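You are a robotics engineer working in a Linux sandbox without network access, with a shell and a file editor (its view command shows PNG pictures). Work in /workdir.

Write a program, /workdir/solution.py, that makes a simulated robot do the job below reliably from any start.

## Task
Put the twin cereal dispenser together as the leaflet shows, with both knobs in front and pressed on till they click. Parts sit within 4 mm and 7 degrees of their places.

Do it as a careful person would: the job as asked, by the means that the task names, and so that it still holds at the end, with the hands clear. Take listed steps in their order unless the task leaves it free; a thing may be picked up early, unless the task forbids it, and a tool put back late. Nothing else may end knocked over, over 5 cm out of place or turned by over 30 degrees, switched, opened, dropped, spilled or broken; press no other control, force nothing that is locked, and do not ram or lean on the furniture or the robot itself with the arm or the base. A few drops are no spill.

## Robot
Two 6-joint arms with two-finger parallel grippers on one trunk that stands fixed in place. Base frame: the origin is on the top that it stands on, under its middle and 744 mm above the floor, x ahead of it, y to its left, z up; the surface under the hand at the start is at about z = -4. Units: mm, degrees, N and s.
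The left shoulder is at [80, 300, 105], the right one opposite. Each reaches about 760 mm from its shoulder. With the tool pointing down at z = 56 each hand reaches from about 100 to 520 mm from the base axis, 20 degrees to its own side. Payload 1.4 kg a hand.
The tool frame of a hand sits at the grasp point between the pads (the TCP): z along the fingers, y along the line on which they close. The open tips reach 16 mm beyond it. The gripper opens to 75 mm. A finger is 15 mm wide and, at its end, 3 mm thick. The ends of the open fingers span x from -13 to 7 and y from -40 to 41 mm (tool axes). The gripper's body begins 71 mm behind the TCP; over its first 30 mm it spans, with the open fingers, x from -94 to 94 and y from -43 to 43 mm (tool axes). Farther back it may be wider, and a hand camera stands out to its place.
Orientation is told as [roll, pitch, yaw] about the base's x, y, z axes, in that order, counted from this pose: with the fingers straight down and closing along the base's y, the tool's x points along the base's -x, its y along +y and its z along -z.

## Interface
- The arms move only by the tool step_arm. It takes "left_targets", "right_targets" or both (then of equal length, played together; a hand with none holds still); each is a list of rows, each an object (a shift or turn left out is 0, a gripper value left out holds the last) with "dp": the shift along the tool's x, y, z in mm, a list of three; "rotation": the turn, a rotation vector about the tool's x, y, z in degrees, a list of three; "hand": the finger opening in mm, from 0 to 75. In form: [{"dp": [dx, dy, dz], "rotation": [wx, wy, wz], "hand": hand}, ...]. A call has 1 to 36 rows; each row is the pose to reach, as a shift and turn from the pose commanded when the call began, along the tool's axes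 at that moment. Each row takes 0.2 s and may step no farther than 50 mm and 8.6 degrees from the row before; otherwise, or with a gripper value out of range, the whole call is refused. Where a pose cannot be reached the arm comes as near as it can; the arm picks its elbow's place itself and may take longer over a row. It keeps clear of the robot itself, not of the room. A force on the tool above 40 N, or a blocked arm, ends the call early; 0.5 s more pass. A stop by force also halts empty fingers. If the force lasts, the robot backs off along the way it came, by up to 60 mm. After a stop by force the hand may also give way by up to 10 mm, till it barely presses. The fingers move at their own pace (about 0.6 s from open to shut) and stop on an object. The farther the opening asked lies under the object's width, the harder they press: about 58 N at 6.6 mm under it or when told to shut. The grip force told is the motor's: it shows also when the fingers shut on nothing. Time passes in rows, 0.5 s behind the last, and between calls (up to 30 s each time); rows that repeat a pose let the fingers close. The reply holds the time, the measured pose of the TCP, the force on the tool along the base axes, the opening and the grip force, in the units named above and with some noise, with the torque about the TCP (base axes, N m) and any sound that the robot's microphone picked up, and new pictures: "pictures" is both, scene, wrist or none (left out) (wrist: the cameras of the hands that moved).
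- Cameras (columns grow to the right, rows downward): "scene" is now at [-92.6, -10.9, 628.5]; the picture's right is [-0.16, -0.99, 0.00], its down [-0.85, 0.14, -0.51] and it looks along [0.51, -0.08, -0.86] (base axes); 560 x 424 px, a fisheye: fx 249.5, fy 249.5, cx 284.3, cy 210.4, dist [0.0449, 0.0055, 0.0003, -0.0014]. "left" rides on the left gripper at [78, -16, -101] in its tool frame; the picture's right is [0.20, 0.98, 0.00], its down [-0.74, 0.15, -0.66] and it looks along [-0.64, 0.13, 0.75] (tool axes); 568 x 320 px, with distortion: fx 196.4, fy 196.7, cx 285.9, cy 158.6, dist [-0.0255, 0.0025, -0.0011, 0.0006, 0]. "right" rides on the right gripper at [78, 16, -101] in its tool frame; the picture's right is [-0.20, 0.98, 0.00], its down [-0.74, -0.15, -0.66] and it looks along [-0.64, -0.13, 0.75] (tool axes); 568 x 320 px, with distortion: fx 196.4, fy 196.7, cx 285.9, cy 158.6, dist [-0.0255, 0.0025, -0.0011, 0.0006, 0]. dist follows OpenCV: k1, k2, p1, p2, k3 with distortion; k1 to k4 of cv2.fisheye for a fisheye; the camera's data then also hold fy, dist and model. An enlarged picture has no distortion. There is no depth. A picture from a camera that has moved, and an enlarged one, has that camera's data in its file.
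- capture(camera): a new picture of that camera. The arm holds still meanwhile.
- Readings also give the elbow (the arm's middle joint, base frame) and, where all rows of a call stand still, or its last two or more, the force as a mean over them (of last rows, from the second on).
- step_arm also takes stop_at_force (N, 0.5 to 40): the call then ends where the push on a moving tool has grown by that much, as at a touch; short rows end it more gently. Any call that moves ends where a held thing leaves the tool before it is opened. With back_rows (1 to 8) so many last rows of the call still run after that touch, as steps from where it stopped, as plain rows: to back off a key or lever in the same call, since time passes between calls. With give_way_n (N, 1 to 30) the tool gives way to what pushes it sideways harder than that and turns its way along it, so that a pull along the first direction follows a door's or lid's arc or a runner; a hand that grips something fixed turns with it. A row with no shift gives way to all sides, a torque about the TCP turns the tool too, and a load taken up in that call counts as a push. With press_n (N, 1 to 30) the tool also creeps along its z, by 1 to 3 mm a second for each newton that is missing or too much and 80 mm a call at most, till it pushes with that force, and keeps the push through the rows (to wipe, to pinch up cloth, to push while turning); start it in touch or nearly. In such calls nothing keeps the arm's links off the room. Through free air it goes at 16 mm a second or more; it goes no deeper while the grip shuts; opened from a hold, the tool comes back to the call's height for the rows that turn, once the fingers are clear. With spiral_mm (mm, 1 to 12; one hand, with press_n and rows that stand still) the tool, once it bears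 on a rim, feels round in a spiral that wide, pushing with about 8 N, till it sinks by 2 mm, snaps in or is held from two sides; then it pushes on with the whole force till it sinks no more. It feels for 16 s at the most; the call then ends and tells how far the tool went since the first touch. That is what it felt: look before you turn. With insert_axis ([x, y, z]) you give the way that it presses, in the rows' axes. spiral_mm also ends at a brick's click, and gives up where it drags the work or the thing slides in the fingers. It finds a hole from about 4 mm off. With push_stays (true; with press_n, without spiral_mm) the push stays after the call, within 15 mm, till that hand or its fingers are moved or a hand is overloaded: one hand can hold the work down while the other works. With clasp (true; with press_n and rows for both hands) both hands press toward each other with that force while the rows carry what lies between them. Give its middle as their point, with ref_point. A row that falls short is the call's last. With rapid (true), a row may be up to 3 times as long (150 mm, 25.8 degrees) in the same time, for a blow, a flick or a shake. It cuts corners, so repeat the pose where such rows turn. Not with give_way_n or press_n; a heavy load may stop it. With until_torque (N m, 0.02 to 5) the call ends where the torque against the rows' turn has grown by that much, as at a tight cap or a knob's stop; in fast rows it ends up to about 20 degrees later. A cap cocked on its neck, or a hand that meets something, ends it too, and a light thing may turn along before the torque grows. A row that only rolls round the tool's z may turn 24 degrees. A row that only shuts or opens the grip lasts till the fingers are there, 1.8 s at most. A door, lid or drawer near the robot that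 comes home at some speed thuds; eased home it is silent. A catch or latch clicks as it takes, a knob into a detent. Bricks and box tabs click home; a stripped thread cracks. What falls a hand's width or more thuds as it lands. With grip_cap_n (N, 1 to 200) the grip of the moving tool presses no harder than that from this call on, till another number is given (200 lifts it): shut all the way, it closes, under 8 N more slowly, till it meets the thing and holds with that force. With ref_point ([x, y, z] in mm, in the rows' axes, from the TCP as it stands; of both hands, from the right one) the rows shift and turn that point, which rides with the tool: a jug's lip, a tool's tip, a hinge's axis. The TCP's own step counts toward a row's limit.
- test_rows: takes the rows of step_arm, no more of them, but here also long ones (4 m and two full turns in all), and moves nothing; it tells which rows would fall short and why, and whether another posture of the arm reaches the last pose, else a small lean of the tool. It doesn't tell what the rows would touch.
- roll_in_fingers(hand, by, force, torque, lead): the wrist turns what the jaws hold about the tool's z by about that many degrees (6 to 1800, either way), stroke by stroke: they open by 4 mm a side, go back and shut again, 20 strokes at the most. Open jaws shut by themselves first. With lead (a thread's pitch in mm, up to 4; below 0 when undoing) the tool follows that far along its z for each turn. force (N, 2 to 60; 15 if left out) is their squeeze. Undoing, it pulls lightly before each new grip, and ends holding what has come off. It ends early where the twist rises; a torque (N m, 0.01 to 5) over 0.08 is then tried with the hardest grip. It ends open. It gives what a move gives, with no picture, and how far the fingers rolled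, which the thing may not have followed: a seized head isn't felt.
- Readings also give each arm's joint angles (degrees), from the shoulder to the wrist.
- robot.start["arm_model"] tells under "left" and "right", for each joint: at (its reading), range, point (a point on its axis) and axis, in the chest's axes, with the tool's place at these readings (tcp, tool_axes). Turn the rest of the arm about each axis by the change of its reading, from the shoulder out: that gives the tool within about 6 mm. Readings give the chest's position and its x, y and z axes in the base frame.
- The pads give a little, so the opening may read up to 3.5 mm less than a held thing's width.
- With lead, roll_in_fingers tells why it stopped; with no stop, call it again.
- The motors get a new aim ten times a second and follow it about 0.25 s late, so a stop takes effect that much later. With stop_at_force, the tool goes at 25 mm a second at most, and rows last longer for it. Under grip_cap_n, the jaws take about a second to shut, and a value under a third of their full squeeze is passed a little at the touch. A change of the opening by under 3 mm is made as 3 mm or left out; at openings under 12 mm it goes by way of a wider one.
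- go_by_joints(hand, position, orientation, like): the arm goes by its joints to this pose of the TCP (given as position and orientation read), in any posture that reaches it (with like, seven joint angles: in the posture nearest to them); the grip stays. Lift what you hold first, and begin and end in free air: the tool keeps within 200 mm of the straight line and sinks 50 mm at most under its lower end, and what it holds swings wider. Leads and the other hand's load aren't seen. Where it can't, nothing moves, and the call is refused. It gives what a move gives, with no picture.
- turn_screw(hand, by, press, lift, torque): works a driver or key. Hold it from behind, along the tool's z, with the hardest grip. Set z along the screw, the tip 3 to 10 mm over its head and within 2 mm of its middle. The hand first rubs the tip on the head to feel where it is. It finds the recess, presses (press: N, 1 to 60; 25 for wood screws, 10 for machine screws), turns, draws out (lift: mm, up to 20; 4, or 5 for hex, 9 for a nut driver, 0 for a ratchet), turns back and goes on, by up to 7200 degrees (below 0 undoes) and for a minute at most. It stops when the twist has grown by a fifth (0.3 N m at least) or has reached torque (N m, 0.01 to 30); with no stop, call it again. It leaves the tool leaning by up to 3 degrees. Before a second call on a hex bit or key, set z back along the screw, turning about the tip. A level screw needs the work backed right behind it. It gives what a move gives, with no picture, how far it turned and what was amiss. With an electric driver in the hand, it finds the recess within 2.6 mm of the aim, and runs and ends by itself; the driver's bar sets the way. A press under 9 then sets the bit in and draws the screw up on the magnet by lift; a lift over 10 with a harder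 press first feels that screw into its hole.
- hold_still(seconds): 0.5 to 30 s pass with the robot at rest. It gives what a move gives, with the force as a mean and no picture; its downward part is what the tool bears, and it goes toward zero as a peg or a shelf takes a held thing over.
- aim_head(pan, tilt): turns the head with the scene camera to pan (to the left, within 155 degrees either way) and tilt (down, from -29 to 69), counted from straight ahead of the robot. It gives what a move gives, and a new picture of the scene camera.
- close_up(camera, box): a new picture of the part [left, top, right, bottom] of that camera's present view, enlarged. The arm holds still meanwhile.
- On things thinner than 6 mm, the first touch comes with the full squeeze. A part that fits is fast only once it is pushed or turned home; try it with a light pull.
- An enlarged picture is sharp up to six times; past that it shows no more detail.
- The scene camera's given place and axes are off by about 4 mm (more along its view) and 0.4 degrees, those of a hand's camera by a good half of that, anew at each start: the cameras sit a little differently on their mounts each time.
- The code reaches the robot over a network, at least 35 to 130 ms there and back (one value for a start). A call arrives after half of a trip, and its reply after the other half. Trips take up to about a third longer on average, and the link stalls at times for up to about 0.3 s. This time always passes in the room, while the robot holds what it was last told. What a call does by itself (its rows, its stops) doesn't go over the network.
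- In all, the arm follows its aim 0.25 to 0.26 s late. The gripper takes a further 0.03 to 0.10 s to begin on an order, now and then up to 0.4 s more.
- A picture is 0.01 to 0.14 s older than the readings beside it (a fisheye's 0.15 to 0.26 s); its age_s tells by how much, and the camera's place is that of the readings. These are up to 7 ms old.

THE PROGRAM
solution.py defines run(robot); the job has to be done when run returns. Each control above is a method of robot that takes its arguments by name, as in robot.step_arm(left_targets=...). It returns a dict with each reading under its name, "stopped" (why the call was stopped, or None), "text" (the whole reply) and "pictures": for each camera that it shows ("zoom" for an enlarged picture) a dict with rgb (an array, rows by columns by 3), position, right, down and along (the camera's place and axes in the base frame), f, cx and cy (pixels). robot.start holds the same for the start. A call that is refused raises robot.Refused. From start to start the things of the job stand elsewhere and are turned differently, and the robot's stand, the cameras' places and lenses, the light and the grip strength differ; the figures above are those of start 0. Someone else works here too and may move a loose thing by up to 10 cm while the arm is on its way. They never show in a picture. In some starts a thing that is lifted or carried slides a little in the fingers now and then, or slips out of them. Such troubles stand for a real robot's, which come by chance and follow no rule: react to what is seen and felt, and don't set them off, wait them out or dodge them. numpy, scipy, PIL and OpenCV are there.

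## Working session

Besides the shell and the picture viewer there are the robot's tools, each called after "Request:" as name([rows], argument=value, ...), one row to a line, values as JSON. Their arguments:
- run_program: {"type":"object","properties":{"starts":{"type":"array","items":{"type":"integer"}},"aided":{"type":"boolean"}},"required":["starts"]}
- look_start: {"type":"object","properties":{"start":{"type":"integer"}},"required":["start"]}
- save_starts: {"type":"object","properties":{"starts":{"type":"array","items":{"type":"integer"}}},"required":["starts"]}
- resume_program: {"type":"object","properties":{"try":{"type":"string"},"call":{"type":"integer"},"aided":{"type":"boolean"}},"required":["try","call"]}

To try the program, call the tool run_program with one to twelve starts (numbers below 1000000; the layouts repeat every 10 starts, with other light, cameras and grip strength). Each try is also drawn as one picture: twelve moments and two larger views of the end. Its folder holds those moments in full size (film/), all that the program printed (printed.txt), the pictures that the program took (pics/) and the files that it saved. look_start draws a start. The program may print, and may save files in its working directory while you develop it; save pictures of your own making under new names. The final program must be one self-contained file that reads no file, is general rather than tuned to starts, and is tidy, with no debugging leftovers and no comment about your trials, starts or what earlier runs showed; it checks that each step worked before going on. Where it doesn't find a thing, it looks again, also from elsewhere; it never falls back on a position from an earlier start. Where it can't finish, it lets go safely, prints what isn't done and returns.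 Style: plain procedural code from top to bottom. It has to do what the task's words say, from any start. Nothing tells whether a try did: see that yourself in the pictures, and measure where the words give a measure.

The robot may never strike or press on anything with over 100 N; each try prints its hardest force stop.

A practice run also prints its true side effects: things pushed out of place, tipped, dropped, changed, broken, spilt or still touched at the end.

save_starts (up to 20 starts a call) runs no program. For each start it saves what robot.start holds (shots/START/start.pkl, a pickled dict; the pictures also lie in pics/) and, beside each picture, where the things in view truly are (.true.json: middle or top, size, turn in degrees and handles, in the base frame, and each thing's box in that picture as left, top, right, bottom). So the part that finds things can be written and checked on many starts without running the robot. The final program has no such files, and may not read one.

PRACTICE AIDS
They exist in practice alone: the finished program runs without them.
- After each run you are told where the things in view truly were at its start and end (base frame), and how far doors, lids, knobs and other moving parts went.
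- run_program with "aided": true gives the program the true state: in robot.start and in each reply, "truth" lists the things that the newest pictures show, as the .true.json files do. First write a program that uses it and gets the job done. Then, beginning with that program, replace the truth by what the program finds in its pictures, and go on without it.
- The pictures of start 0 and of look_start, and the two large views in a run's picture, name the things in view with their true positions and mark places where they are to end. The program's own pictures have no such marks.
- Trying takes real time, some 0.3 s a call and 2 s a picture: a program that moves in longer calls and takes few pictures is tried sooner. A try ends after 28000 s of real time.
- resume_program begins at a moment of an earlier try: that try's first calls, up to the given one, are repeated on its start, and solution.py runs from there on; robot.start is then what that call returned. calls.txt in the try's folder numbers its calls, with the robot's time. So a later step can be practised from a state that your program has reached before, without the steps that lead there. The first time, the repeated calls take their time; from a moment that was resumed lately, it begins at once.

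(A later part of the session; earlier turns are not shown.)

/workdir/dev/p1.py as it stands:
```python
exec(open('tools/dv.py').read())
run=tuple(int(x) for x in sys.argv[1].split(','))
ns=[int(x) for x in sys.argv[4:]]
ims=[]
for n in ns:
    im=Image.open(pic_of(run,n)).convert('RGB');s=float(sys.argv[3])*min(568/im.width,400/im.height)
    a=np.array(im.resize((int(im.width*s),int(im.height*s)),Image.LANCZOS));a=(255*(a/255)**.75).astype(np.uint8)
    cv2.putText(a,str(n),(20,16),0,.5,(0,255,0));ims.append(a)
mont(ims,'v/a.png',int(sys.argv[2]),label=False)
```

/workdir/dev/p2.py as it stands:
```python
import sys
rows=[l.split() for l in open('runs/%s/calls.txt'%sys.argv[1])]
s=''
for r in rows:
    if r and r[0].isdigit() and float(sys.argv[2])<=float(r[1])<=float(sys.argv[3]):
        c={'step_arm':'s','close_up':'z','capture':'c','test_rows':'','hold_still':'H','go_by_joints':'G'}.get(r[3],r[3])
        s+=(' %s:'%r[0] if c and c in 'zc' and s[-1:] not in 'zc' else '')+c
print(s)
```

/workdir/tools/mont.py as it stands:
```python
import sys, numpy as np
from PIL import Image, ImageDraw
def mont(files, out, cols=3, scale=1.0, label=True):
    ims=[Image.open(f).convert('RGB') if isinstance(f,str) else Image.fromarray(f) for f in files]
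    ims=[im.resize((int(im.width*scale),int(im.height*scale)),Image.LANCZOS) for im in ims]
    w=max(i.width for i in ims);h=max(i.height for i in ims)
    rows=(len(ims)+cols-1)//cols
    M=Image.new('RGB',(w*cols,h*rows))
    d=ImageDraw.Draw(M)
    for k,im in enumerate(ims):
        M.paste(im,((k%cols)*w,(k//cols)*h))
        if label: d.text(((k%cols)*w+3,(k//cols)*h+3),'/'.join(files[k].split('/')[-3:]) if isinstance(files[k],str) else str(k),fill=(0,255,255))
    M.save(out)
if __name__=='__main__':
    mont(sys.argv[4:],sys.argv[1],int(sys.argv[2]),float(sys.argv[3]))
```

```bash
cd /workdir; cat tools/dv.py; cat tools/mk.sh; cat dev/m6.py; python3 dev/p2.py 038_start706 660 790; ls runs/038_start706/pics | sed -n '330,420p' | tr '\n' ' '
```

```text
import pickle,sys,glob,json,time
sys.path.insert(0,'/workdir/tools')
from mont import mont
from PIL import Image
for f in sorted(glob.glob('/workdir/src/*.py')): exec(compile(open(f).read(),f,'exec'))
np.set_printoptions(precision=2,suppress=True,linewidth=200,floatmode='fixed',sign=' ')
def rundir(n): return glob.glob("/workdir/runs/"+("%03d_start%d"%n if isinstance(n,tuple) else f"{int(n):03d}_*"))[0]
def load(n): return pickle.load(open(rundir(n)+'/log.pkl','rb'))
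def picfile(f):
    c=json.load(open(f[:-4]+'.json'));c['rgb']=np.array(Image.open(f).convert('RGB'));return c
def draw(view,frames,blockers=(),s=1.0,gamma=.8,crop=None):
    im=cv2.resize(np.asarray(view['rgb']),None,fx=s,fy=s,interpolation=cv2.INTER_CUBIC)
    im=(255*(im/255)**gamma).astype(np.uint8)
    allp=[]
    for fr in frames:
        P,px,n,o=visible_edges(view,fr,blockers)
        for p,oo in zip(px,o):
            q=(p+.5)*s-.5;allp.append(q)
            cv2.circle(im,(int(round(q[0]*16)),int(round(q[1]*16))),14,(0,255,255) if oo else (255,0,255),-1,cv2.LINE_AA,4)
    if crop and allp:
        c=((np.min(allp,0)+np.max(allp,0))/2).astype(int);x0=max(0,c[0]-crop[0]//2);y0=max(0,c[1]-crop[1]//2)
        im=im[y0:y0+crop[1],x0:x0+crop[0]]
    return im
def read(r,h): return pose(r[h+'_position'],Rotation.from_euler('xyz',r[h+'_orientation'],degrees=True).as_matrix()@DOWN)
def plot(series,W=500,H=330,lines=True):
    im=np.full((H,W,3),255,np.uint8);A=np.vstack([np.c_[x,y] for x,y in series]);lo,hi=A.min(0),A.max(0)+1e-6
    cols=[(255,0,0),(0,150,0),(0,0,255),(200,120,0),(150,0,150),(0,150,150)]
    for k,(x,y) in enumerate(series):
        P=((np.c_[x,y]-lo)/(hi-lo)*[W-20,40-H]+[10,H-20]).astype(np.int32)
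        if lines: cv2.polylines(im,[P],False,cols[k%6],1,cv2.LINE_AA)
        for p in P: cv2.circle(im,tuple(int(v) for v in p),2,cols[k%6],-1)
    cv2.putText(im,f'x {lo[0]:.1f}..{hi[0]:.1f} y {lo[1]:.1f}..{hi[1]:.1f}',(20,H-4),0,.45,(0,0,0))
    return im
import types,re
_w=open('/workdir/dev/wrap.py').read();exec(_w[_w.index('def snap'):_w.index('def checkpoint')])
def mkjob(L): return make_job(types.SimpleNamespace(start=L['start']))
def unpack(job,f,when='after'):
    restore(job,f[when])
    return [make_view(dict(v,rgb=cv2.imdecode(v['jpg'],1)),job['cameras'][v['cam']]['camera']) for v in f['views']]
def showfits(run,ns,out='v/a.png',cols=2,s=1.4,when='after',gamma=.6,raw=False):
    L=load(run);job=mkjob(L);ims=[]
    for n in ns:
        f=[f for f in L['fits'] if f['n']==n][-1]
        for v in unpack(job,f,when): ims.append(draw(v,[] if raw else job['things'],everything(job),s=s*(.8 if v['size'][1]>400 else 1),gamma=gamma))
    mont(ims,out,cols)
def wrapped(a,p=360.): return (a+p/2)%p-p/2
def pic_of(run,n):
    """picture file of call n"""
    rows=[l.split() for l in open(rundir(run)+'/calls.txt')]
    k=sum(r[-1] in('close_up','capture','aim_head') for r in rows if r and r[0].isdigit() and int(r[0])<=n)
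    fs=sorted((f for f in glob.glob(rundir(run)+'/pics/*.png') if '/000_' not in f),key=lambda f:int(f.split('/')[-1].split('_')[0]))
    return fs[k-1]
#!/bin/bash
# mk.sh main.py [rundir call]
cd /workdir; cat src/*.py > /tmp/sol.py
grep -q '^def run(' /tmp/sol.py && echo "final_run=run" >> /tmp/sol.py
cat dev/wrap.py >> /tmp/sol.py
if [ -n "$2" ]; then python3 -c "
import pickle,base64
L=pickle.load(open('runs/$2/log.pkl','rb'))
print('STATE,CAMS=pickle.loads(base64.b64decode(%r))'%base64.b64encode(pickle.dumps((L['ck'][$3],{n:dict(p,rgb=None,size=p['rgb'].shape[:2]) for n,p in L['start']['pictures'].items()}))))" >> /tmp/sol.py; fi
cat $1 >> /tmp/sol.py; python3 -c "exec(open('/tmp/sol.py').read())" && cp /tmp/sol.py solution.py
def dev_run(robot):
    job=resume(robot);job['walls']=job['fixtures'][3:];job['dropped']=[next(k for k in SEATS if free_seats(job,k))]
    for kind in SEATS:
        if free_seats(job,kind): assemble(job,kind)
    park_both(job)
ss 506:css 509:css 512:css 515:css 518:czzss 523:czzss 528:czzs 532:czzsss 538:czzss 543:zzzzs 548:cs 550:css 553:css 556:csHsssG 563:zzzzzzzzzzzzzzs 578:czzzz
1992_zoom.png 1995_right.json 1995_right.png 1996_zoom.json 1996_zoom.png 1998_zoom.json 1998_zoom.png 1999_zoom.json 1999_zoom.png 199_zoom.json 199_zoom.png 2000_zoom.json 2000_zoom.png 2001_zoom.json 2001_zoom.png 2002_zoom.json 2002_zoom.png 2003_zoom.json 2003_zoom.png 2004_zoom.json 2004_zoom.png 2007_left.json 2007_left.png 2008_zoom.json 2008_zoom.png 2009_zoom.json 2009_zoom.png 200_left.json 200_left.png 2010_zoom.json 2010_zoom.png 2011_zoom.json 2011_zoom.png 2012_zoom.json 2012_zoom.png 2013_zoom.json 2013_zoom.png 2014_zoom.json 2014_zoom.png 2015_zoom.json 2015_zoom.png 2018_left.json 2018_left.png 2019_zoom.json 2019_zoom.png 2020_zoom.json 2020_zoom.png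 2021_zoom.json 2021_zoom.png 2022_zoom.json 2022_zoom.png 2023_zoom.json 2023_zoom.png 2024_zoom.json 2024_zoom.png 2025_zoom.json 2025_zoom.png 2026_zoom.json 2026_zoom.png 202_zoom.json 202_zoom.png 2030_left.json 2030_left.png 2031_zoom.json 2031_zoom.png 2032_zoom.json 2032_zoom.png 2034_zoom.json 2034_zoom.png 2035_zoom.json 2035_zoom.png 2036_zoom.json 2036_zoom.png 2037_zoom.json 2037_zoom.png 2038_zoom.json 2038_zoom.png 2039_zoom.json 2039_zoom.png 2042_zoom.json 2042_zoom.png 2043_zoom.json 2043_zoom.png 2044_zoom.json 2044_zoom.png 2045_zoom.json 2045_zoom.png 2046_zoom.json 2046_zoom.png 2047_zoom.json 2047_zoom.png 
```

```bash
cd /workdir; python3 dev/p1.py 38,706 4 0.7 556 568 569 570 571 611 612 1023 1025 1034 6213 6221
```

```text
(no output)
```

View /workdir/v/a.png

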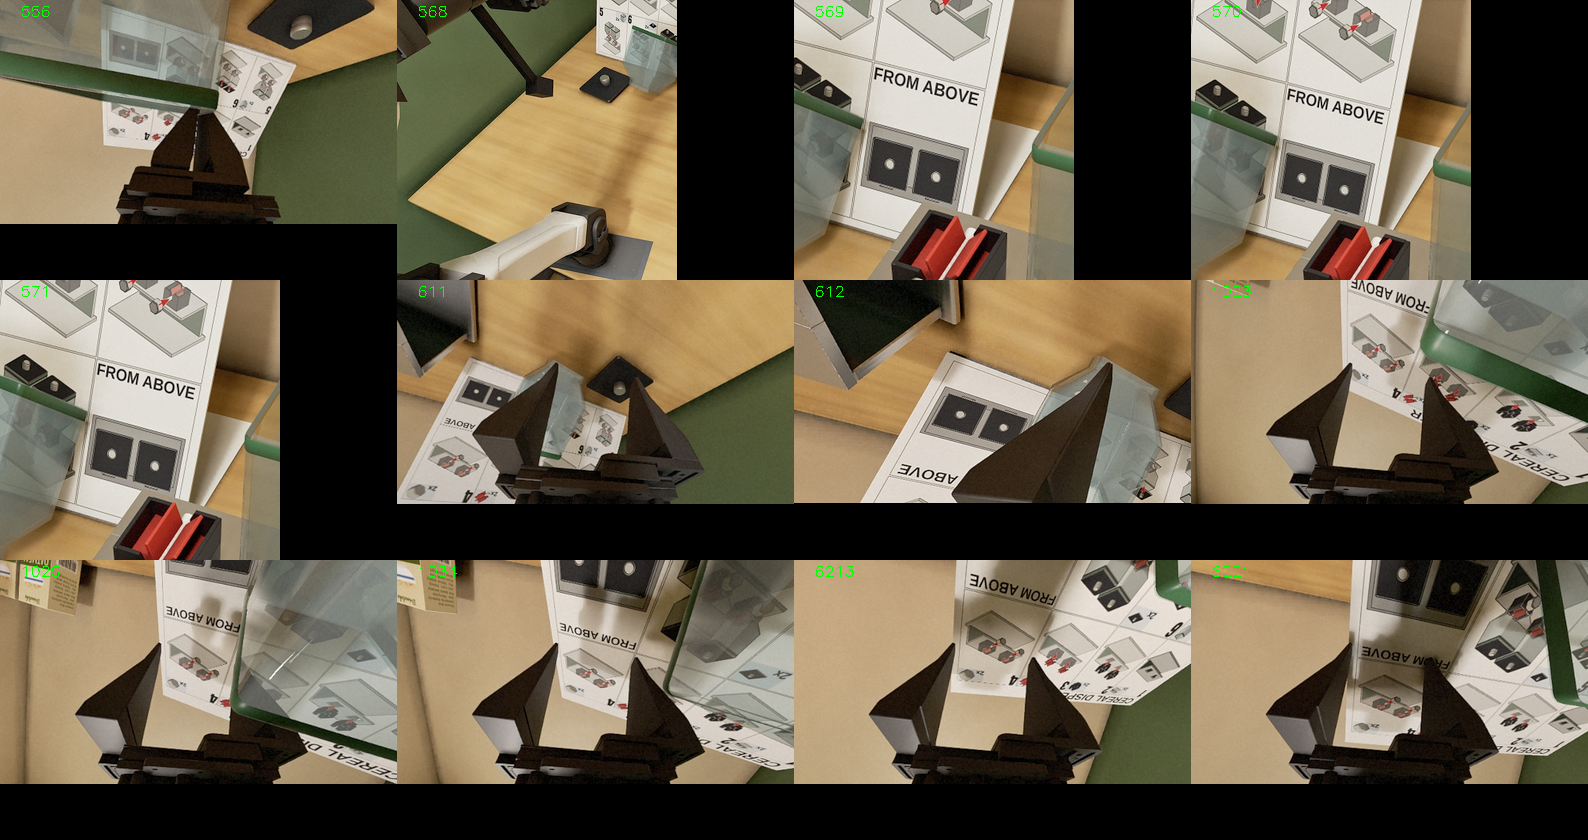

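```bash
cd /workdir; python3 dev/p1.py 38,706 3 1.1 567 568 572 573 574 575; ls dev tools; cat src/d_fit.py
```

```text
dev:
armfit.py
armfit2.py
armfit3.py
body.pkl
bodyF.pkl
bundle.py
cands.pkl
cands2.pkl
cue.py
exp1.py
exp2.py
exp3.py
exp4.py
exphead.py
final.py
finger.py
hop.py
kin0.py
knobfits.pkl
knobviews.py
kp.py
m0.py
m1.py
m10.py
m2.py
m3.py
m4.py
m5.py
m6.py
m7.py
m8.py
m9.py
m_gap.py
models.py
p1.py
p2.py
shapefit.py
t1.py
t10.py
t11.py
t12.py
t13.py
t14.py
t15.py
t16.py
t17.py
t18.py
t19.py
t2.py
t20.py
t21.py
t22.py
t23.py
t24.py
t25.py
t26.py
t27.py
t28.py
t29.py
t3.py
t30.py
t31.py
t32.py
t33.py
t34.py
t35.py
t36.py
t37.py
t38.py
t4.py
t5.py
t6.py
t7.py
t8.py
t9.py
t_find.py
t_plan.py
views.pkl
wrap.py

tools:
dv.py
ed.py
final.py
ld.py
mk.sh
mont.py
n.sh

# ---------------------------------------------------------------- fitting shapes to pictures

def make_frame(T, parent=None, shape=None):
    return {'T': T, 'parent': parent, 'shape': shape}


def lineage(frame):
    return [] if frame is None else [frame] + lineage(frame['parent'])


def where(frame):
    return np.eye(4) if frame is None else where(frame['parent']) @ frame['T']


def attach(frame, parent):
    frame.update(T=inv(where(parent)) @ where(frame), parent=parent)


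def told_pose(picture):
    axes = np.c_[picture['right'], picture['down'], picture['along']]
    return pose(picture['position'], Rotation.from_matrix(axes).as_matrix())


def make_view(picture, camera):
    """A picture with its camera's frame and its slopes of brightness and colour."""
    rgb = cv2.GaussianBlur(np.asarray(picture['rgb'], np.float32), (0, 0), 0.9)
    mixed = rgb @ np.float32([[0.33, 0.7, 0.35], [0.34, -0.7, 0.35], [0.33, 0, -0.7]])
    level = 8 * (cv2.GaussianBlur(mixed[..., 0], (0, 0), 6)[..., None] + 25)
    slopes = [cv2.Sobel(mixed, cv2.CV_32F, *order) / level for order in ((1, 0), (0, 1))]
    return dict(picture, camera=camera, smooth=rgb, slopes=slopes, size=np.array(rgb.shape[1::-1]))


def project(view, points):
    """Pixels of points given in the world."""
    p = apply(inv(where(view['camera'])), points)
    xy = p[..., :2] / np.maximum(p[..., 2:], 1.0)
    r = np.maximum(norm(xy, axis=-1, keepdims=True), 1e-9)
    if view.get('model') == 'fisheye':
        a = np.arctan(r)
        xy = xy * a * np.polyval(list(view['dist'])[::-1] + [1], a * a) / r
    elif 'dist' in view:
        k1, k2, p1, p2, k3 = view['dist']
        r2, skew = np.minimum(r * r, 5), np.array([p2, p1])
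        xy = xy * (np.polyval([k3, k2, k1, 1], r2) + 2 * (np.clip(xy, -3, 3) @ skew)[..., None]) + r2 * skew
    return xy * [view['f'], view.get('fy', view['f'])] + [view['cx'], view['cy']]


def in_picture(view, pixels, border=3):
    return ((pixels > border) & (pixels < view['size'] - 1 - border)).all(-1)


def hidden(frame, points, eye, grown):
    """Which points the frame's shape, grown by so much, hides from the eye."""
    back = inv(where(frame))
    points, eye = apply(back, points), apply(back, eye)
    result = np.zeros(len(points), bool)
    for solid in (frame['shape']['solids'][k] for k in frame['shape']['opaque']):
        start = points @ solid[:, :3].T + solid[:, 3] - grown
        rate = (eye - points) @ solid[:, :3].T + 1e-9
        enters = np.where(rate < 0, -start / rate, 0).max(1, initial=0)
        leaves = np.where(rate > 0, -start / rate, 1).min(1, initial=1)
        result |= enters < leaves
    return result


def visible_edges(view, frame, blockers=()):
    """Edge samples in view: world points, pixels, outward normals, and which form an outline."""
    shape, T = frame['shape'], where(frame)
    eye = where(view['camera'])[:3, 3]
    sight = apply(inv(T), eye) - shape['point']
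    front1, front2 = (shape['n1'] * sight).sum(1) > 0, (shape['n2'] * sight).sum(1) > 0
    sharp = (shape['n1'] * shape['n2']).sum(1) < 0.82
    chosen = np.flatnonzero((front1 != front2) | (front1 & sharp))
    points = apply(T, shape['point'][chosen])
    pixels = project(view, points)
    run = project(view, points + 0.1 * shape['tangent'][chosen] @ T[:3, :3].T) - pixels
    length = norm(run, axis=1) + 1e-9
    normals = run[:, ::-1] * [1, -1] / length[:, None]
    outward = project(view, points + 0.1 * (shape['n1'] + shape['n2'])[chosen] @ T[:3, :3].T) - pixels
    normals *= np.where((outward * normals).sum(1) < 0, -1, 1)[:, None]
    keep = in_picture(view, pixels) & (length > 0.03 * view['f'] / norm(points - eye, axis=1))
    keep &= ~hidden(frame, points, eye, -0.2)
    for other in blockers:
        if other is not frame:
            keep[keep] = ~hidden(other, points[keep], eye, other['shape'].get('grown', -0.2))
    return points[keep], pixels[keep], normals[keep], (front1 != front2)[chosen][keep]


def sample(image, pixels):
    pixels = pixels.astype(np.float32)
    return cv2.remap(image, pixels[..., 0], pixels[..., 1], cv2.INTER_LINEAR)


def edges_nearby(view, pixels, normals, reach, count=5):
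    """Offsets and strengths of the clearest edges that cross each normal."""
    steps = np.arange(-reach, reach + 1)
    line = pixels[:, None] + steps[:, None] * normals[:, None]
    tangents = normals[:, ::-1] * [1, -1]
    gx, gy = (np.mean([sample(slope, line + s * tangents[:, None]) for s in (-2, 0, 2)], axis=0)
              for slope in view['slopes'])
    nx, ny = normals.T[..., None, None]
    across, lengthwise = norm(gx * nx + gy * ny, axis=2), norm(gx * ny - gy * nx, axis=2)
    before, here, after = across[:, :-2], across[:, 1:-1], across[:, 2:]
    bend = np.maximum(2 * here - before - after, 1e-9)
    power = np.clip(np.minimum(here - 1.5 * lengthwise[:, 1:-1], 4 * bend), 0, None)
    power = power * ((here > before) & (here >= after))
    best = np.argsort(-power, axis=1)[:, :count]
    power = np.take_along_axis(power, best, 1)
    places = np.take_along_axis(steps[1:-1] + np.clip((after - before) / (2 * bend), -1, 1), best, 1)
    return places, 0.7 * power ** 2 / (power ** 2 + 0.012 ** 2) + 0.3 * power / (power + 0.06)


def pixel_rates(view, frame, points, pixels, free):
    """How the pixels move with each free coordinate, per unit of its spread."""
    per_mm = np.stack([(project(view, points + 0.01 * axis) - pixels) * 100 for axis in np.eye(3)], axis=2)
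    columns = []
    for loose, spread in free:
        sign = sum(f is loose for f in lineage(frame)) - sum(f is loose for f in lineage(view['camera']))
        T = where(loose)
        shifts = np.broadcast_to(T[:3, :3], (len(points), 3, 3))
        turns = np.radians(np.cross(T[:3, :3].T, (points - T[:3, 3])[:, None])).transpose(0, 2, 1)
        columns.append(sign * per_mm @ np.concatenate([shifts, turns], axis=2) @ spread)
    return np.concatenate(columns, axis=2)


def precision(view, points):
    """How many pixels an edge at each point may be off, through the picture and through the shape."""
    return np.hypot(0.5, 0.3 * view['f'] / apply(inv(where(view['camera'])), points)[:, 2:])


def gather_edges(views, frames, free, blockers, width):
    """For all samples: rates, offsets and strengths of edges nearby, in units of their precision."""
    rows = []
    for view, (index, frame) in itertools.product(views, enumerate(frames)):
        points, pixels, normals, outline = visible_edges(view, frame, blockers)
        if len(points) < 4:
            continue
        rates = np.einsum('na,nak->nk', normals, pixel_rates(view, frame, points, pixels, free))
        unit = precision(view, points)
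        reach = np.percentile(width * norm(rates, axis=1) + 4 * unit[:, 0], 80)
        places, strength = edges_nearby(view, pixels, normals, int(np.clip(reach, 5, 70)))
        weight = np.where(outline, 1.0, 0.6) * frame['shape']['spacing'] / 12
        rows.append((rates / unit, places / unit, strength, weight, np.full(len(points), index)))
    return [np.concatenate(column) for column in zip(*rows)]


def settle_on_edges(edges, here, guesses, blur):
    """Draws each guess to the edges near it, ever more sharply; gives the best one."""
    rates, places, strength, weight, _ = edges
    for sigma in np.r_[np.geomspace(max(blur, 1.2), 1.2, 9), 1.2, 1.2]:
        shift = (guesses - here) @ rates.T
        match = strength * np.exp(-0.5 * ((places - shift[..., None]) / sigma) ** 2)
        share = match ** 2 / (0.03 + (match ** 2).sum(2, keepdims=True)) * (weight[:, None] * 1.2 / sigma)
        stiffness = (rates.T * share.sum(2)[:, None]) @ rates
        pull = (share * places).sum(2) @ rates + stiffness @ here
        stiffness += np.eye(len(here))
        guesses = np.linalg.solve(stiffness, pull[..., None])[..., 0]
    best = np.argmax(3 * match.max(2) @ weight - 0.5 * (guesses ** 2).sum(1))
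    return guesses[best], match[best].max(1), stiffness[best]


def fit(views, frames, free, blockers=(), tries=40):
    """Moves the free frames, each within its spread, till the shapes' edges lie on the pictures'.

    Gives the share of each shape's visible edges that were found, and each free frame's covariance.
    """
    free = [(frame, np.diag(spread) if np.ndim(spread) == 1 else spread) for frame, spread in free]
    origins = [frame['T'] for frame, _ in free]
    here = np.zeros(6 * len(free))
    for width, count in ((2.5, tries), (0.6, tries // 3), (0.0, 0)) if tries else ((0.0, 0),):
        edges = gather_edges(views, frames, free, blockers, width)
        if not edges:
            return np.zeros(len(frames)), [spread @ spread.T for _, spread in free]
        guesses = here + 0.4 * width * np.random.default_rng(count).normal(size=(count + 1, len(here)))
        guesses[0] = here
        blur = 0.2 * width * np.median(norm(edges[0], axis=1))
        here, match, stiffness = settle_on_edges(edges, here, guesses, blur)
        for (frame, spread), origin, change in zip(free, origins, here.reshape(-1, 6)):
            frame['T'] = moved(origin, spread @ change)
    weight, index = edges[3:]
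    found = np.bincount(index, weight * match, len(frames)) / (np.bincount(index, weight, len(frames)) + 0.5)
    left = np.linalg.inv(stiffness).reshape(len(free), 6, len(free), 6)
    return found, [spread @ left[k, :, k] @ spread.T for k, (_, spread) in enumerate(free)]
```

View /workdir/v/a.png

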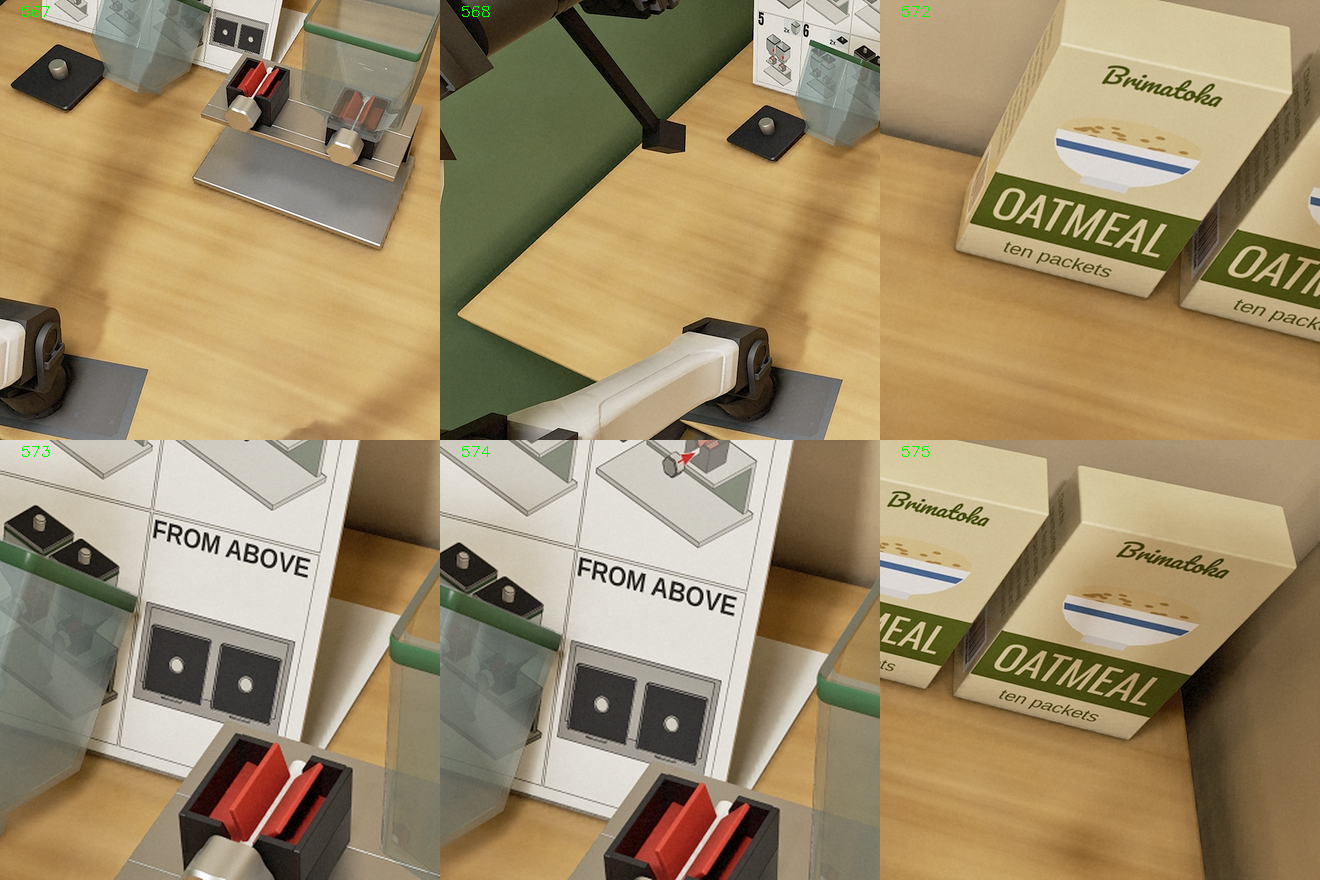

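```bash
cd /workdir; for f in m7 m8 m9 m10 wrap; do echo "## $f"; cat dev/$f.py; done; head -c 1500 dev/t37.py
```

```text
## m7
# practice only: lets hoppers go in mid carry to exercise the recovery
_call2=call;DEV['drops']=0
def call(job,control,**k):
    for side,arm in job['arms'].items():
        rows=k.get(side+'_targets');t=arm['load']
        if control=='step_arm' and rows and DEV.get('carry') and t and t['kind']=='hopper' and DEV['drops']<=2-len(free_seats(job,'hopper')) and len(rows)>8:
            DEV['drops']+=1;n=min(len(rows)-2,int(np.random.default_rng(int(abs(arm['angles'][0])*1e3)).integers(3,15)))
            rows=rows[:n+2];rows[n]['hand']=11.0;r=_call2(job,control,**{side+'_targets':rows});note('DROP',n,middle(t).round())
            return dict(r,stopped='dev drop')
    r=_call2(job,control,**k)
    if control=='close_up' and k['camera']=='scene' and DEV['drops']:
        s=sorted(str((t['centre'],t['yaw'])) for t in r.get('truth',[]) if t['name']=='cereal hopper' and t['centre'][2]<200)
        for x in s:
            if x not in DEV.setdefault('seen',set()): DEV['seen'].add(x);note('TRUE',x)
    return r
_travel=travel
def travel(*a):
    DEV['carry']=True
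    try: _travel(*a)
    finally: DEV['carry']=False
def dev_run(robot):
    job=make_job(robot);get_ready(job)
    for kind in('chute','hopper'): assemble(job,kind)
    park_both(job);note('DONE')
## m8
def dev_run(robot):
    job=resume(robot);job['dropped']=['hopper']
    assemble(job,'hopper')
    park_both(job)
## m9
def dev_run(robot):
    job=resume(robot);job['dropped']=['hopper']
    for _ in range(4):
        try:
            for arm in job["arms"].values(): free_hand(job,arm)
            if len(free_seats(job,"hopper"))==2: install(job,"hopper")
        except Setback as s: note("SETBACK",s)
    park_both(job)
## m10
def dev_run(robot):
    job=make_job(robot);get_ready(job)
    for kind in ('chute','wheel','knob'): assemble(job,kind)
    park_both(job)
## wrap

# ======== DEV
def wrapped(a,p=360.): return (a+p/2)%p-p/2
import pickle,time,traceback,base64,os
np.set_printoptions(precision=2,suppress=True,linewidth=200)
DEV=dict(n=0,t=0,log=[],notes=[],fits=[],ck={},truth=None)
def note(*a):
    DEV['notes'].append('%d %.0fs '%(DEV['n'],DEV['t'])+' '.join('%.2f'%x if isinstance(x,float) else str(x) for x in a))
_call=call
def call(job,control,**k):
    DEV['n']+=1;r=_call(job,control,**k);DEV['t']=r.get('time',DEV['t']);DEV['job']=job
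    for p in r.get('pictures',{}).values(): p['n']=DEV['n']
    DEV['log'].append((DEV['n'],control,k,{a:b for a,b in r.items() if a!='pictures'},{h:dict(command=a['command'],angles=a['angles'],sag=a['sag'].copy(),errors=a['errors'].copy()) for h,a in job['arms'].items()}))
    extra={a:b for a,b in r.items() if 'sound' in a or 'heard' in a}
    if r['stopped'] or extra: note('REPLY',control,r['stopped'],extra)
    return r
def snap(job):
    ev=everything(job);ix=lambda f:next((i for i,g in enumerate(ev) if g is f),None)
    return dict(things=[{**{k:v for k,v in t.items() if k not in('shape','view','parent','seat')},'parent':ix(t['parent'])} for t in job['things']],
        arms={h:{k:(ix(v) if k=='load' else np.copy(v) if isinstance(v,np.ndarray) else v) for k,v in a.items() if k not in('hand','fingers','links')} for h,a in job['arms'].items()},
        cams={n:v['camera']['T'] for n,v in job['cameras'].items()},fix=[(where(f['parent']) if f['parent'] else f['T'],f['shape']['bodies']) for f in job['fixtures']])
def restore(job,s):
    job['things']=[dict({'propped':False,'likeness':.6,**t},shape=SHAPES[t['kind']]) for t in s['things']];ev=everything(job)
    for t in job['things']: t['parent']=None if t['parent'] is None else ev[t['parent']]
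    job['stand']=next((t for t in job['things'] if t['kind']=='stand'),job['stand'])
    for h,a in job['arms'].items():
        a.update({k:np.copy(v) if isinstance(v,np.ndarray) else v for k,v in s['arms'][h].items()});a['load']=None if a['load'] is None else ev[a['load']];place_arm(a)
    for n,T in s['cams'].items(): job['cameras'][n]['camera']['T']=T
    job['fixtures']=[make_frame(np.eye(4),make_frame(T),make_shape(b,200)) for T,b in s['fix']];job['walls']=job['fixtures'][3:]
def checkpoint(job,name): DEV['ck'][DEV['n']]=snap(job);note('CHECKPOINT',name)
def packview(job,v):
    return dict({k:v[k] for k in('f','fy','cx','cy','dist','model','n') if k in v},cam=next(n for n,c in job['cameras'].items() if c['camera'] is v['camera']),jpg=cv2.imencode('.jpg',np.asarray(v['rgb']),[1,96])[1])
_measure=measure
def measure(job,views,subjects,*a,**k):
    s0=snap(job);H={h:x['hand']['T'] for h,x in job['arms'].items()};T0=subjects[0][0]['T']
    ok=_measure(job,views,subjects,*a,**k)
    DEV['fits'].append(dict(n=DEV['n'],views=[packview(job,v) for v in views],before=s0,after=snap(job),subjects=[(next((i for i,t in enumerate(job['things']) if t is f),None),sp) for f,sp in subjects],ok=ok))
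    note('  measure',subjects[0][0]['kind'],ok,float(DEV['found'][0]),'d',offset(T0,subjects[0][0]['T']).round(1),*[(h[0]+str(offset(H[h],x['hand']['T']).round(1))) for h,x in job['arms'].items() if x['hand']['T'] is not H[h]])
    return ok
_fit=fit
def fit(views,frames,free,*a,**k):
    T0=free[0][0]['T'];r=_fit(views,frames,free,*a,**k);DEV['found']=r[0]
    if free[0][0]['shape'] is None: note('  camfit',r[0],offset(T0,free[0][0]['T']))
    return r
_best_fit=best_fit
def best_fit(job,view,thing,*a):
    r=_best_fit(job,view,thing,*a)
    if view.get('n')==DEV['n']: note('  best_fit',thing['kind'],float(r),thing['T'][:3,3].round(),round(bearing(thing['T'][:,0])),thing['T'][2,:3].round())
    return r
_glide=glide
def glide(job,arm,start,goal,tol):
    n=DEV['n'];_glide(job,arm,start,goal,tol);note('  glide',DEV['n']-n,(arm['hand']['T']-goal)[:3,3],'sag',arm['sag'])
_set_gap=set_gap
def set_gap(job,arm,gap,*a,**k):
    _set_gap(job,arm,gap,*a,**k);note('  gap',gap,arm['gap'])
def vs_truth(job):
    for t in job['robot'].start.get('truth',[])[:11]:
        n=t['name'].split()[-1];G=pose(t['centre'][:2]+[RESTS[n][0][2,3]],[0,0,t['yaw']+90])@pose([9.4 if n=='wheel' else 0,0,0])
        e=min((offset(G,where(x)) for x in job['things'] if x['kind']==n),key=lambda e:norm(e[:3]),default=None)
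        if e is None or norm(e[:3])>14 or abs(wrapped(e[5],period(n,RESTS[n][0])))>6: note('WRONG',n,t['centre'],e)
def run(robot):
    t0=time.time()
    try: dev_run(robot)
    except Exception: note('EXC',traceback.format_exc()[-900:])
    finally:
        note('real %.0f cpu %.0f'%(time.time()-t0,time.process_time()))
        open('notes.txt','w').write('\n'.join(DEV['notes'])+'\n')
        pickle.dump(dict(start=DEV.get('start',robot.start),**{k:DEV[k] for k in('log','fits','ck')}),open('log.pkl','wb'))
        print('\n'.join(l for l in DEV['notes'] if any(w in l for w in('EXC','WRONG')))[-700:])
import types
def resume(robot):
    st=robot.start;robot_=types.SimpleNamespace(start=dict(st,pictures={n:dict(p,rgb=np.zeros(p['size']+(3,),np.uint8)) for n,p in CAMS.items()}))
    DEV['start']=robot_.start;job=make_job(robot_);job['robot']=robot;restore(job,STATE);take_readings(job,st);return job
note=lambda *a:0
exec(open('tools/dv.py').read())
def travel(job,arm,goal,gap=None):
    arm['angles']=motor_angles(arm,goal);arm['gap']=75;place_arm(arm)
for run,n in (((24,219),455),((24,229),691),((25,221),587),((25,249),826),((28,259),1195)):
    L=load(run);job=mkjob(L);f=[f for f in L['fits'] if f['n']>n][0];row=[]
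    for _ in (0,):
        c=[]
        for k in range(8):
            restore(job,f['before']);th=job['arms']['right']['load'];seat=free_seats(job,'knob')[0]
            ok=len(cameras_on(job,job['arms']['left'],seat))>1
            c.append(len(visible_edges(job['cameras']['left'],th,everything(job))[0]) if ok else -1)
        row.append(c)
    print(run,row)
```

```bash
cd /workdir; cat src/f_robot.py src/i_move.py
```

```text
# ---------------------------------------------------------------- readings and pictures

# How large the errors of true_pose may be, and how much they may change from one posture to another.
ERROR_SPREAD = np.r_[15, 15, 15, 1.2, 1.2, 1.8, 3, 2, 3, [1.0] * 6, 1.5, 1.5, 1.5, 0.3, 0.3, 0.3]
ERROR_DRIFT = np.r_[0.7, 0.7, 0.7, [0.25] * 6, [0.0] * 6, 0.3, 0.3, 0.3, 0.05, 0.05, 0.05]
TIP_ERROR = 7.0
SEEN = 0.3


class Setback(Exception):
    """A step did not work out, and may be tried again."""


class Failure(Exception):
    """The job cannot be finished."""


def make_arm(side):
    hand = make_frame(np.eye(4), None, palm_shape(side))
    return {'side': side, 'hand': hand, 'fingers': [make_frame(np.eye(4), hand, finger_shape(s)) for s in (1, -1)],
            'links': [make_frame(np.eye(4), None, shape) for shape in link_shapes()],
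            'errors': np.zeros(len(ERROR_SPREAD)), 'doubt': np.diag(ERROR_SPREAD ** 2), 'looked_at': np.zeros(6),
            'sag': np.zeros(6), 'adrift': True, 'load': None}


def make_thing(kind, T, propped=False):
    return dict(make_frame(T, None, SHAPES[kind]), kind=kind, propped=propped)


def make_job(robot):
    """All that is known about the robot and the things, as it stands at the start."""
    trunk = box((-100, 45), (-45, 45), (0, 700))
    plates = [box((18, 100), (y - 108, y + 108), (0, 5)) for _, y, _ in BASE.values()]
    job = {'robot': robot, 'arms': {side: make_arm(side) for side in BASE},
           'stand': make_thing('stand', np.eye(4)), 'things': [], 'walls': [],
           'fixtures': [make_frame(np.eye(4), None, make_shape([body], 50)) for body in [trunk] + plates],
           'cameras': {}, 'heard': '', 'tried': [], 'doubtful': [], 'dropped': [], 'dice': np.random.default_rng(1)}
    take_readings(job, robot.start)
    for name, picture in robot.start['pictures'].items():
        camera = make_frame(told_pose(picture))
        if name in BASE:
            attach(camera, job['arms'][name]['hand'])
        job['cameras'][name] = make_view(picture, camera)
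    for arm in job['arms'].values():
        spread, reading = hand_spread(arm), np.diag([1, 1, 1, 0, 0, 0]) / TIP_ERROR ** 2
        learn_errors(arm, np.linalg.inv(np.linalg.inv(spread @ spread.T) + reading))
        arm['command'] = arm['angles']
    return job


def place_arm(arm):
    """Puts an arm's frames where its readings and its known errors say they are."""
    arm['hand']['T'] = true_pose(arm['side'], arm['errors'], arm['angles'])
    arm['posture'] = joints_for(arm['side'], arm['hand']['T'])
    for finger, sign in zip(arm['fingers'], (1, -1)):
        finger['T'] = pose([0, sign * arm['gap'] / 2, 0])
    for link, T in zip(arm['links'], link_poses(arm['side'], arm['posture'])):
        link['T'] = T


def take_readings(job, reply):
    for side, arm in job['arms'].items():
        if side + '_position' in reply:
            turn = Rotation.from_euler('xyz', reply[side + '_orientation'], degrees=True).as_matrix() @ DOWN
            arm.update(angles=joints_for(side, pose(reply[side + '_position'], turn)),
                       gap=reply[side + '_finger_gap'], force=np.array(reply[side + '_wrist_force']))
            place_arm(arm)


def call(job, control, **arguments):
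    reply = getattr(job['robot'], control)(**arguments)
    take_readings(job, reply)
    job['heard'] += str(reply.get('heard', ''))
    return reply


def limbs(arm):
    return arm['links'] + [arm['hand']] + arm['fingers']


def everything(job):
    return job['things'] + [frame for arm in job['arms'].values() for frame in limbs(arm)]


def middle(frame):
    return apply(where(frame), frame['shape']['surface'].mean(0))


def extent(frame, margin):
    """Corners of a box round a frame's shape, in the world."""
    corners = frame['shape']['corners']
    return apply(where(frame), box(*zip(corners.min(0) - margin, corners.max(0) + margin)))


def take_view(job, name, points=None):
    """A new picture of a camera, enlarged round the points where these are given and in view."""
    wide = job['cameras'][name]
    if points is not None:
        pixels = np.clip(project(wide, points), 0, wide['size'])
        if np.ptp(pixels, axis=0).min() > 12 and np.ptp(pixels, axis=0).max() < 280:
            reply = call(job, 'close_up', camera=name, box=np.r_[pixels.min(0), pixels.max(0)].tolist())
            return make_view(reply['pictures']['zoom'], wide['camera'])
    return make_view(call(job, 'capture', camera=name)['pictures'][name], wide['camera'])


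def hand_spread(arm):
    """How far the hand may be from where the arm's errors, as known so far, put it."""
    way = min(1.0, 0.03 + norm(arm['angles'] - arm['looked_at']) / 25)
    arm.update(doubt=arm['doubt'] + way * np.diag(ERROR_DRIFT ** 2), looked_at=arm['angles'])
    nudged = [true_pose(arm['side'], arm['errors'] + 0.01 * unit, arm['angles']) for unit in np.eye(len(ERROR_SPREAD))]
    arm['rates'] = np.array([offset(arm['hand']['T'], T) * 100 for T in nudged]).T
    return np.linalg.cholesky(arm['rates'] @ arm['doubt'] @ arm['rates'].T)


def learn_errors(arm, covariance):
    """A Kalman step that takes the hand's pose as seen over into the arm's errors."""
    expected = arm['rates'] @ arm['doubt'] @ arm['rates'].T
    gain = arm['doubt'] @ arm['rates'].T @ np.linalg.inv(expected)
    for _ in range(3):
        arm['errors'] += gain @ offset(true_pose(arm['side'], arm['errors'], arm['angles']), arm['hand']['T'])
    arm['doubt'] -= gain @ (expected - covariance) @ gain.T


def measure(job, views, subjects, tries=90, enough=SEEN, slack=0):
    """Fits the subjects, each (thing, spread), and the hands that took the views, with so much more drift.

    Tells whether the first subject was seen; if it was not, nothing is changed.
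    """
    arms = [arm for arm in job['arms'].values() if any(view['camera']['parent'] is arm['hand'] for view in views)]
    for arm in arms:
        arm['doubt'] += slack * np.diag(ERROR_DRIFT ** 2)
    free = [(arm['hand'], hand_spread(arm)) for arm in arms] + subjects
    before = [frame['T'] for frame, _ in free]
    things = [subjects[0][0]] + [thing for thing in job['things'] if thing is not subjects[0][0]]
    found, covariances = fit(views, things, free, everything(job), tries)
    if found[0] < enough:
        for (frame, _), T in zip(free, before):
            frame['T'] = T
        for arm in arms:
            arm['doubt'] -= slack * np.diag(ERROR_DRIFT ** 2)
        return False
    for arm, covariance in zip(arms, covariances):
        learn_errors(arm, covariance)
        place_arm(arm)
    return True

# ---------------------------------------------------------------- moving

# How many degrees each joint trails its command, and how many N m bend it by a radian.
FRICTION = np.array([0.28, 0.7, 0.75, 0.58, 0.38, 0.3])
STIFFNESS = np.array([80.0, 80, 80, 10, 10, 10])
LEEWAY = ((0, 0, 0), (-5, 5, 0), (-5, -5, 0), (-16, 0, 0), (0, 16, 0), (0, -16, 0))


def rows_for(arm, commands):
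    changes = [offset(forward(arm['side'], arm['command']), T) for T in forward(arm['side'], commands)]
    return [{'dp': change[:3].tolist(), 'rotation': change[3:].tolist()} for change in changes]


def short_rows(reply):
    """Numbers of the rows that, as a reply tells, fall short."""
    listed = re.search(r'row ([\d, ]+) \(row', reply['text'])
    return [int(number) for number in listed[1].split(',')] if listed else []


def refusals(job, arm, postures):
    """How many poses on and next to the ways from the first posture to the others lie too near the robot's body."""
    postures = np.vstack([postures, (postures[0] + postures[1:]) / 2])
    tools = forward(arm['side'], motor_angles(arm, postures) + arm['sag'])
    if transformed(tools, arm['hand']['shape']['corners'])[..., 0].min() > 180:
        return 0
    goals = joints_for(arm['side'], np.array([pose(shift) @ T for T in tools for shift in LEEWAY]))
    commands = np.vstack([np.linspace(arm['command'], goals[0], 7)[1:], goals])
    try:
        reply = call(job, 'test_rows', **{arm['side'] + '_targets': rows_for(arm, commands)})
    except job['robot'].Refused:
        return len(goals)
    return sum(row > 6 for row in short_rows(reply))


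def shy_away(job, arm):
    """Takes a hand a little away from the robot's body, next to which it cannot move freely."""
    T = arm['hand']['T']
    way = min((np.array([T[0, 3] - 60, T[1, 3] - y, 40]) for y in (-300, 0, 300)), key=norm)
    call(job, 'step_arm', **{arm['side'] + '_targets': [{'dp': (15 * way @ T[:3, :3] / norm(way)).tolist()}]})


def play(job, arm, commands, gap=None, most_lag=np.inf):
    """Sends the motors through these angles; eases off and gives up where they lag behind by more than so much."""
    side, commands = arm['side'], steps_along([arm['command'], *np.clip(commands, *LIMITS.T)], 3.2)
    for chunk in np.array_split(commands, 1 + len(commands) // 32):
        rows = rows_for(arm, chunk)
        if gap is not None:
            rows[0]['hand'] = float(min(gap, 75))
        reply = call(job, 'step_arm', **{side + '_targets': rows})
        if "meet the robot's body" in reply['text']:
            shy_away(job, arm)
        if reply['stopped'] or short_rows(reply):
            arm.update(command=arm['angles'], adrift=True)
            raise Setback(f"the {side} arm stopped: {reply['stopped'] or 'out of reach'}")
        arm['command'] = chunk[-1]
        if abs(arm['command'] - arm['angles']).max() > most_lag:
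            if arm['adrift']:
                anchor(job, arm, arm['angles'])
            play(job, arm, [arm['angles']])
            arm['sag'] = np.zeros(6)
            raise Setback(f'something is in the way of the {side} arm')


def follow(job, arm, postures, gap=None):
    """Moves through postures, leading each joint by its friction and its sag."""
    angles = motor_angles(arm, np.array(postures))
    commands, way = [], np.zeros(6)
    for before, after in zip([arm['angles'], *angles], angles):
        way = np.where(abs(after - before) > 1e-6, np.sign(after - before), way)
        commands.append(after + arm['sag'] + way * FRICTION)
    play(job, arm, commands, gap, 8)


def anchor(job, arm, command):
    """Makes the commanded pose known again, which it is not at the start and after a stop."""
    T = forward(arm['side'], command)
    orientation = Rotation.from_matrix(T[:3, :3] @ DOWN).as_euler('xyz', degrees=True)
    call(job, 'go_by_joints', hand=arm['side'], position=T[:3, 3].tolist(), orientation=orientation.tolist())
    arm.update(command=command, adrift=False)


def travel(job, arm, goal, gap=None):
    """Takes an arm through free air to a posture, by a short and low way if it carries something."""
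    routes = [find_route(job, arm, goal) for _ in range(1 if arm['load'] is None else 8)]
    routes = [route for route in routes if route is not None]
    if not routes:
        raise Setback(f"there is no free way for the {arm['side']} arm")
    follow(job, arm, min(routes, key=lambda route: effort(job, arm, route)), gap)
    if arm['adrift']:
        anchor(job, arm, arm['command'])
    arm['sag'] += 0.7 * np.clip(goal - arm['posture'], -3, 3)


def park(job, arm):
    """Takes an arm up and out of the head's view of the table."""
    goal = joints_for(arm['side'], tool_pose([280, BASE[arm['side']][1], 440], 0, 82))
    if norm(goal - arm['posture']) > 8:
        travel(job, arm, goal)


def park_both(job):
    for arm in sorted(job['arms'].values(), key=lambda arm: job['dice'].random()):
        park(job, arm)


def straight(arm, start, goal, size):
    """Postures along a straight way of the tool, both ends included, as far as it is within reach."""
    change = offset(start, goal)
    count = 1 + int(max(norm(change[:3]) / size, norm(change[3:]) / 2))
    postures = joints_for(arm['side'], np.array([moved(start, change * k / count) for k in range(count + 1)]))
    postures = postures[joint_room(motor_angles(arm, postures)) > -2]
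    if len(postures) < 2:
        raise Setback(f"the {arm['side']} arm does not reach far enough")
    return postures


def glide(job, arm, start, goal, tolerance):
    """Runs up to the goal, each joint always the same way, till the readings say that it is there."""
    postures = straight(arm, start, goal, 3.5)
    way = postures[-1] - postures[0]
    run_up = np.copysign(np.maximum(abs(way), 0.5), way + 0.05)
    postures -= np.linspace(1, 0, len(postures))[:, None] * (run_up - way)
    line = (goal - start)[:3, 3]
    point = np.zeros(3) if arm['load'] is None else arm['load']['T'][:3, 3]
    for attempt in range(8):
        follow(job, arm, [postures[0], *postures])
        arm['sag'] += (0.5 if attempt else 0.9) * np.clip(postures[-1] - arm['posture'], -1.5, 1.5)
        miss = (apply(goal, point) - apply(arm['hand']['T'], point)) / (1 + attempt / 8)
        if norm(np.cross(miss, line)) < tolerance * norm(line) and norm(miss) < max(tolerance, 1.3):
            return


def go_on(job, arm, shift, size=2.0):
    """Shifts the tool from where it is, keeping the lead that the motors have now."""
    angles = motor_angles(arm, straight(arm, arm['hand']['T'], pose(shift) @ arm['hand']['T'], size))
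    play(job, arm, angles[1:] + arm['command'] - angles[0])


def lead_for_force(arm, point, force):
    """How far the motors have to be led so that this point of the tool pushes with this force."""
    links = link_poses(arm['side'], arm['posture'])
    return np.degrees(np.cross(joint_axes(links), point - links[:6, :3, 3]) @ force / 1000 / STIFFNESS)


def move_to(job, arm, goal, size=5.0):
    follow(job, arm, straight(arm, arm['hand']['T'], goal, size)[1:])


def set_gap(job, arm, gap):
    play(job, arm, [arm['command']] * 2, gap)


def watch(job, arm, target, distances, rises, squint=0):
    """Takes a hand's camera where it sees the target, so far off and so steeply, and otherwise than the others do.

    The camera may look past the target by up to the squint.
    """
    side, best = arm['side'], (-np.inf, None)
    mount = job['cameras'][side]['camera']['T'][:3, 3]
    eyes = np.array([where(job['cameras'][name]['camera'])[:3, 3] for name in ('scene', OTHER[side])])
    others, cloud = job['things'] + limbs(job['arms'][OTHER[side]]), box(*[(-25, 0, 25)] * 3)
    for _ in range(120):
        aside, distance, rise = job['dice'].uniform(*np.transpose([(-45, 45), distances, rises]))
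        heading = bearing(target - BASE[side]) + aside
        sight = (rot([0, 0, heading]) @ rot([0, rise, 0]))[:, 0]
        eye = target - distance * sight
        heading += job['dice'].uniform(-squint, squint)
        posture = joints_for(side, tool_pose(eye, heading + 0.4 * mount[1], 64 - rise) @ pose(-mount))
        at_ease = joint_room(posture) > 10 and abs(posture[4]) < 60 and abs(posture[0] - heading) < 80
        if at_ease and clearances(job, arm, posture, 75).min() > 30:
            links = link_poses(side, posture)[[0, 1, 2, 3, 6, 6]]
            own = [make_frame(T, None, limb['shape']) for limb, T in zip(limbs(arm), links)]
            covered = np.any([hidden(frame, target - 70 * sight + cloud, eye, 0) for frame in others], axis=0).mean()
            in_the_way = np.any([hidden(frame, target + 2 * cloud, eyes[0], 10) for frame in own], axis=0).mean()
            crosswise = norm(np.cross(sight, target - eyes), axis=1) / norm(target - eyes, axis=1)
            merit = 0.5 * crosswise.sum() - covered - in_the_way - distance / 1000 - abs(posture[4]) / 600
            best = max(best, (merit, posture), key=lambda option: option[0])
    if best[1] is None or find_route(job, arm, best[1]) is None:
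        return False
    travel(job, arm, best[1], 75)
    return True
```

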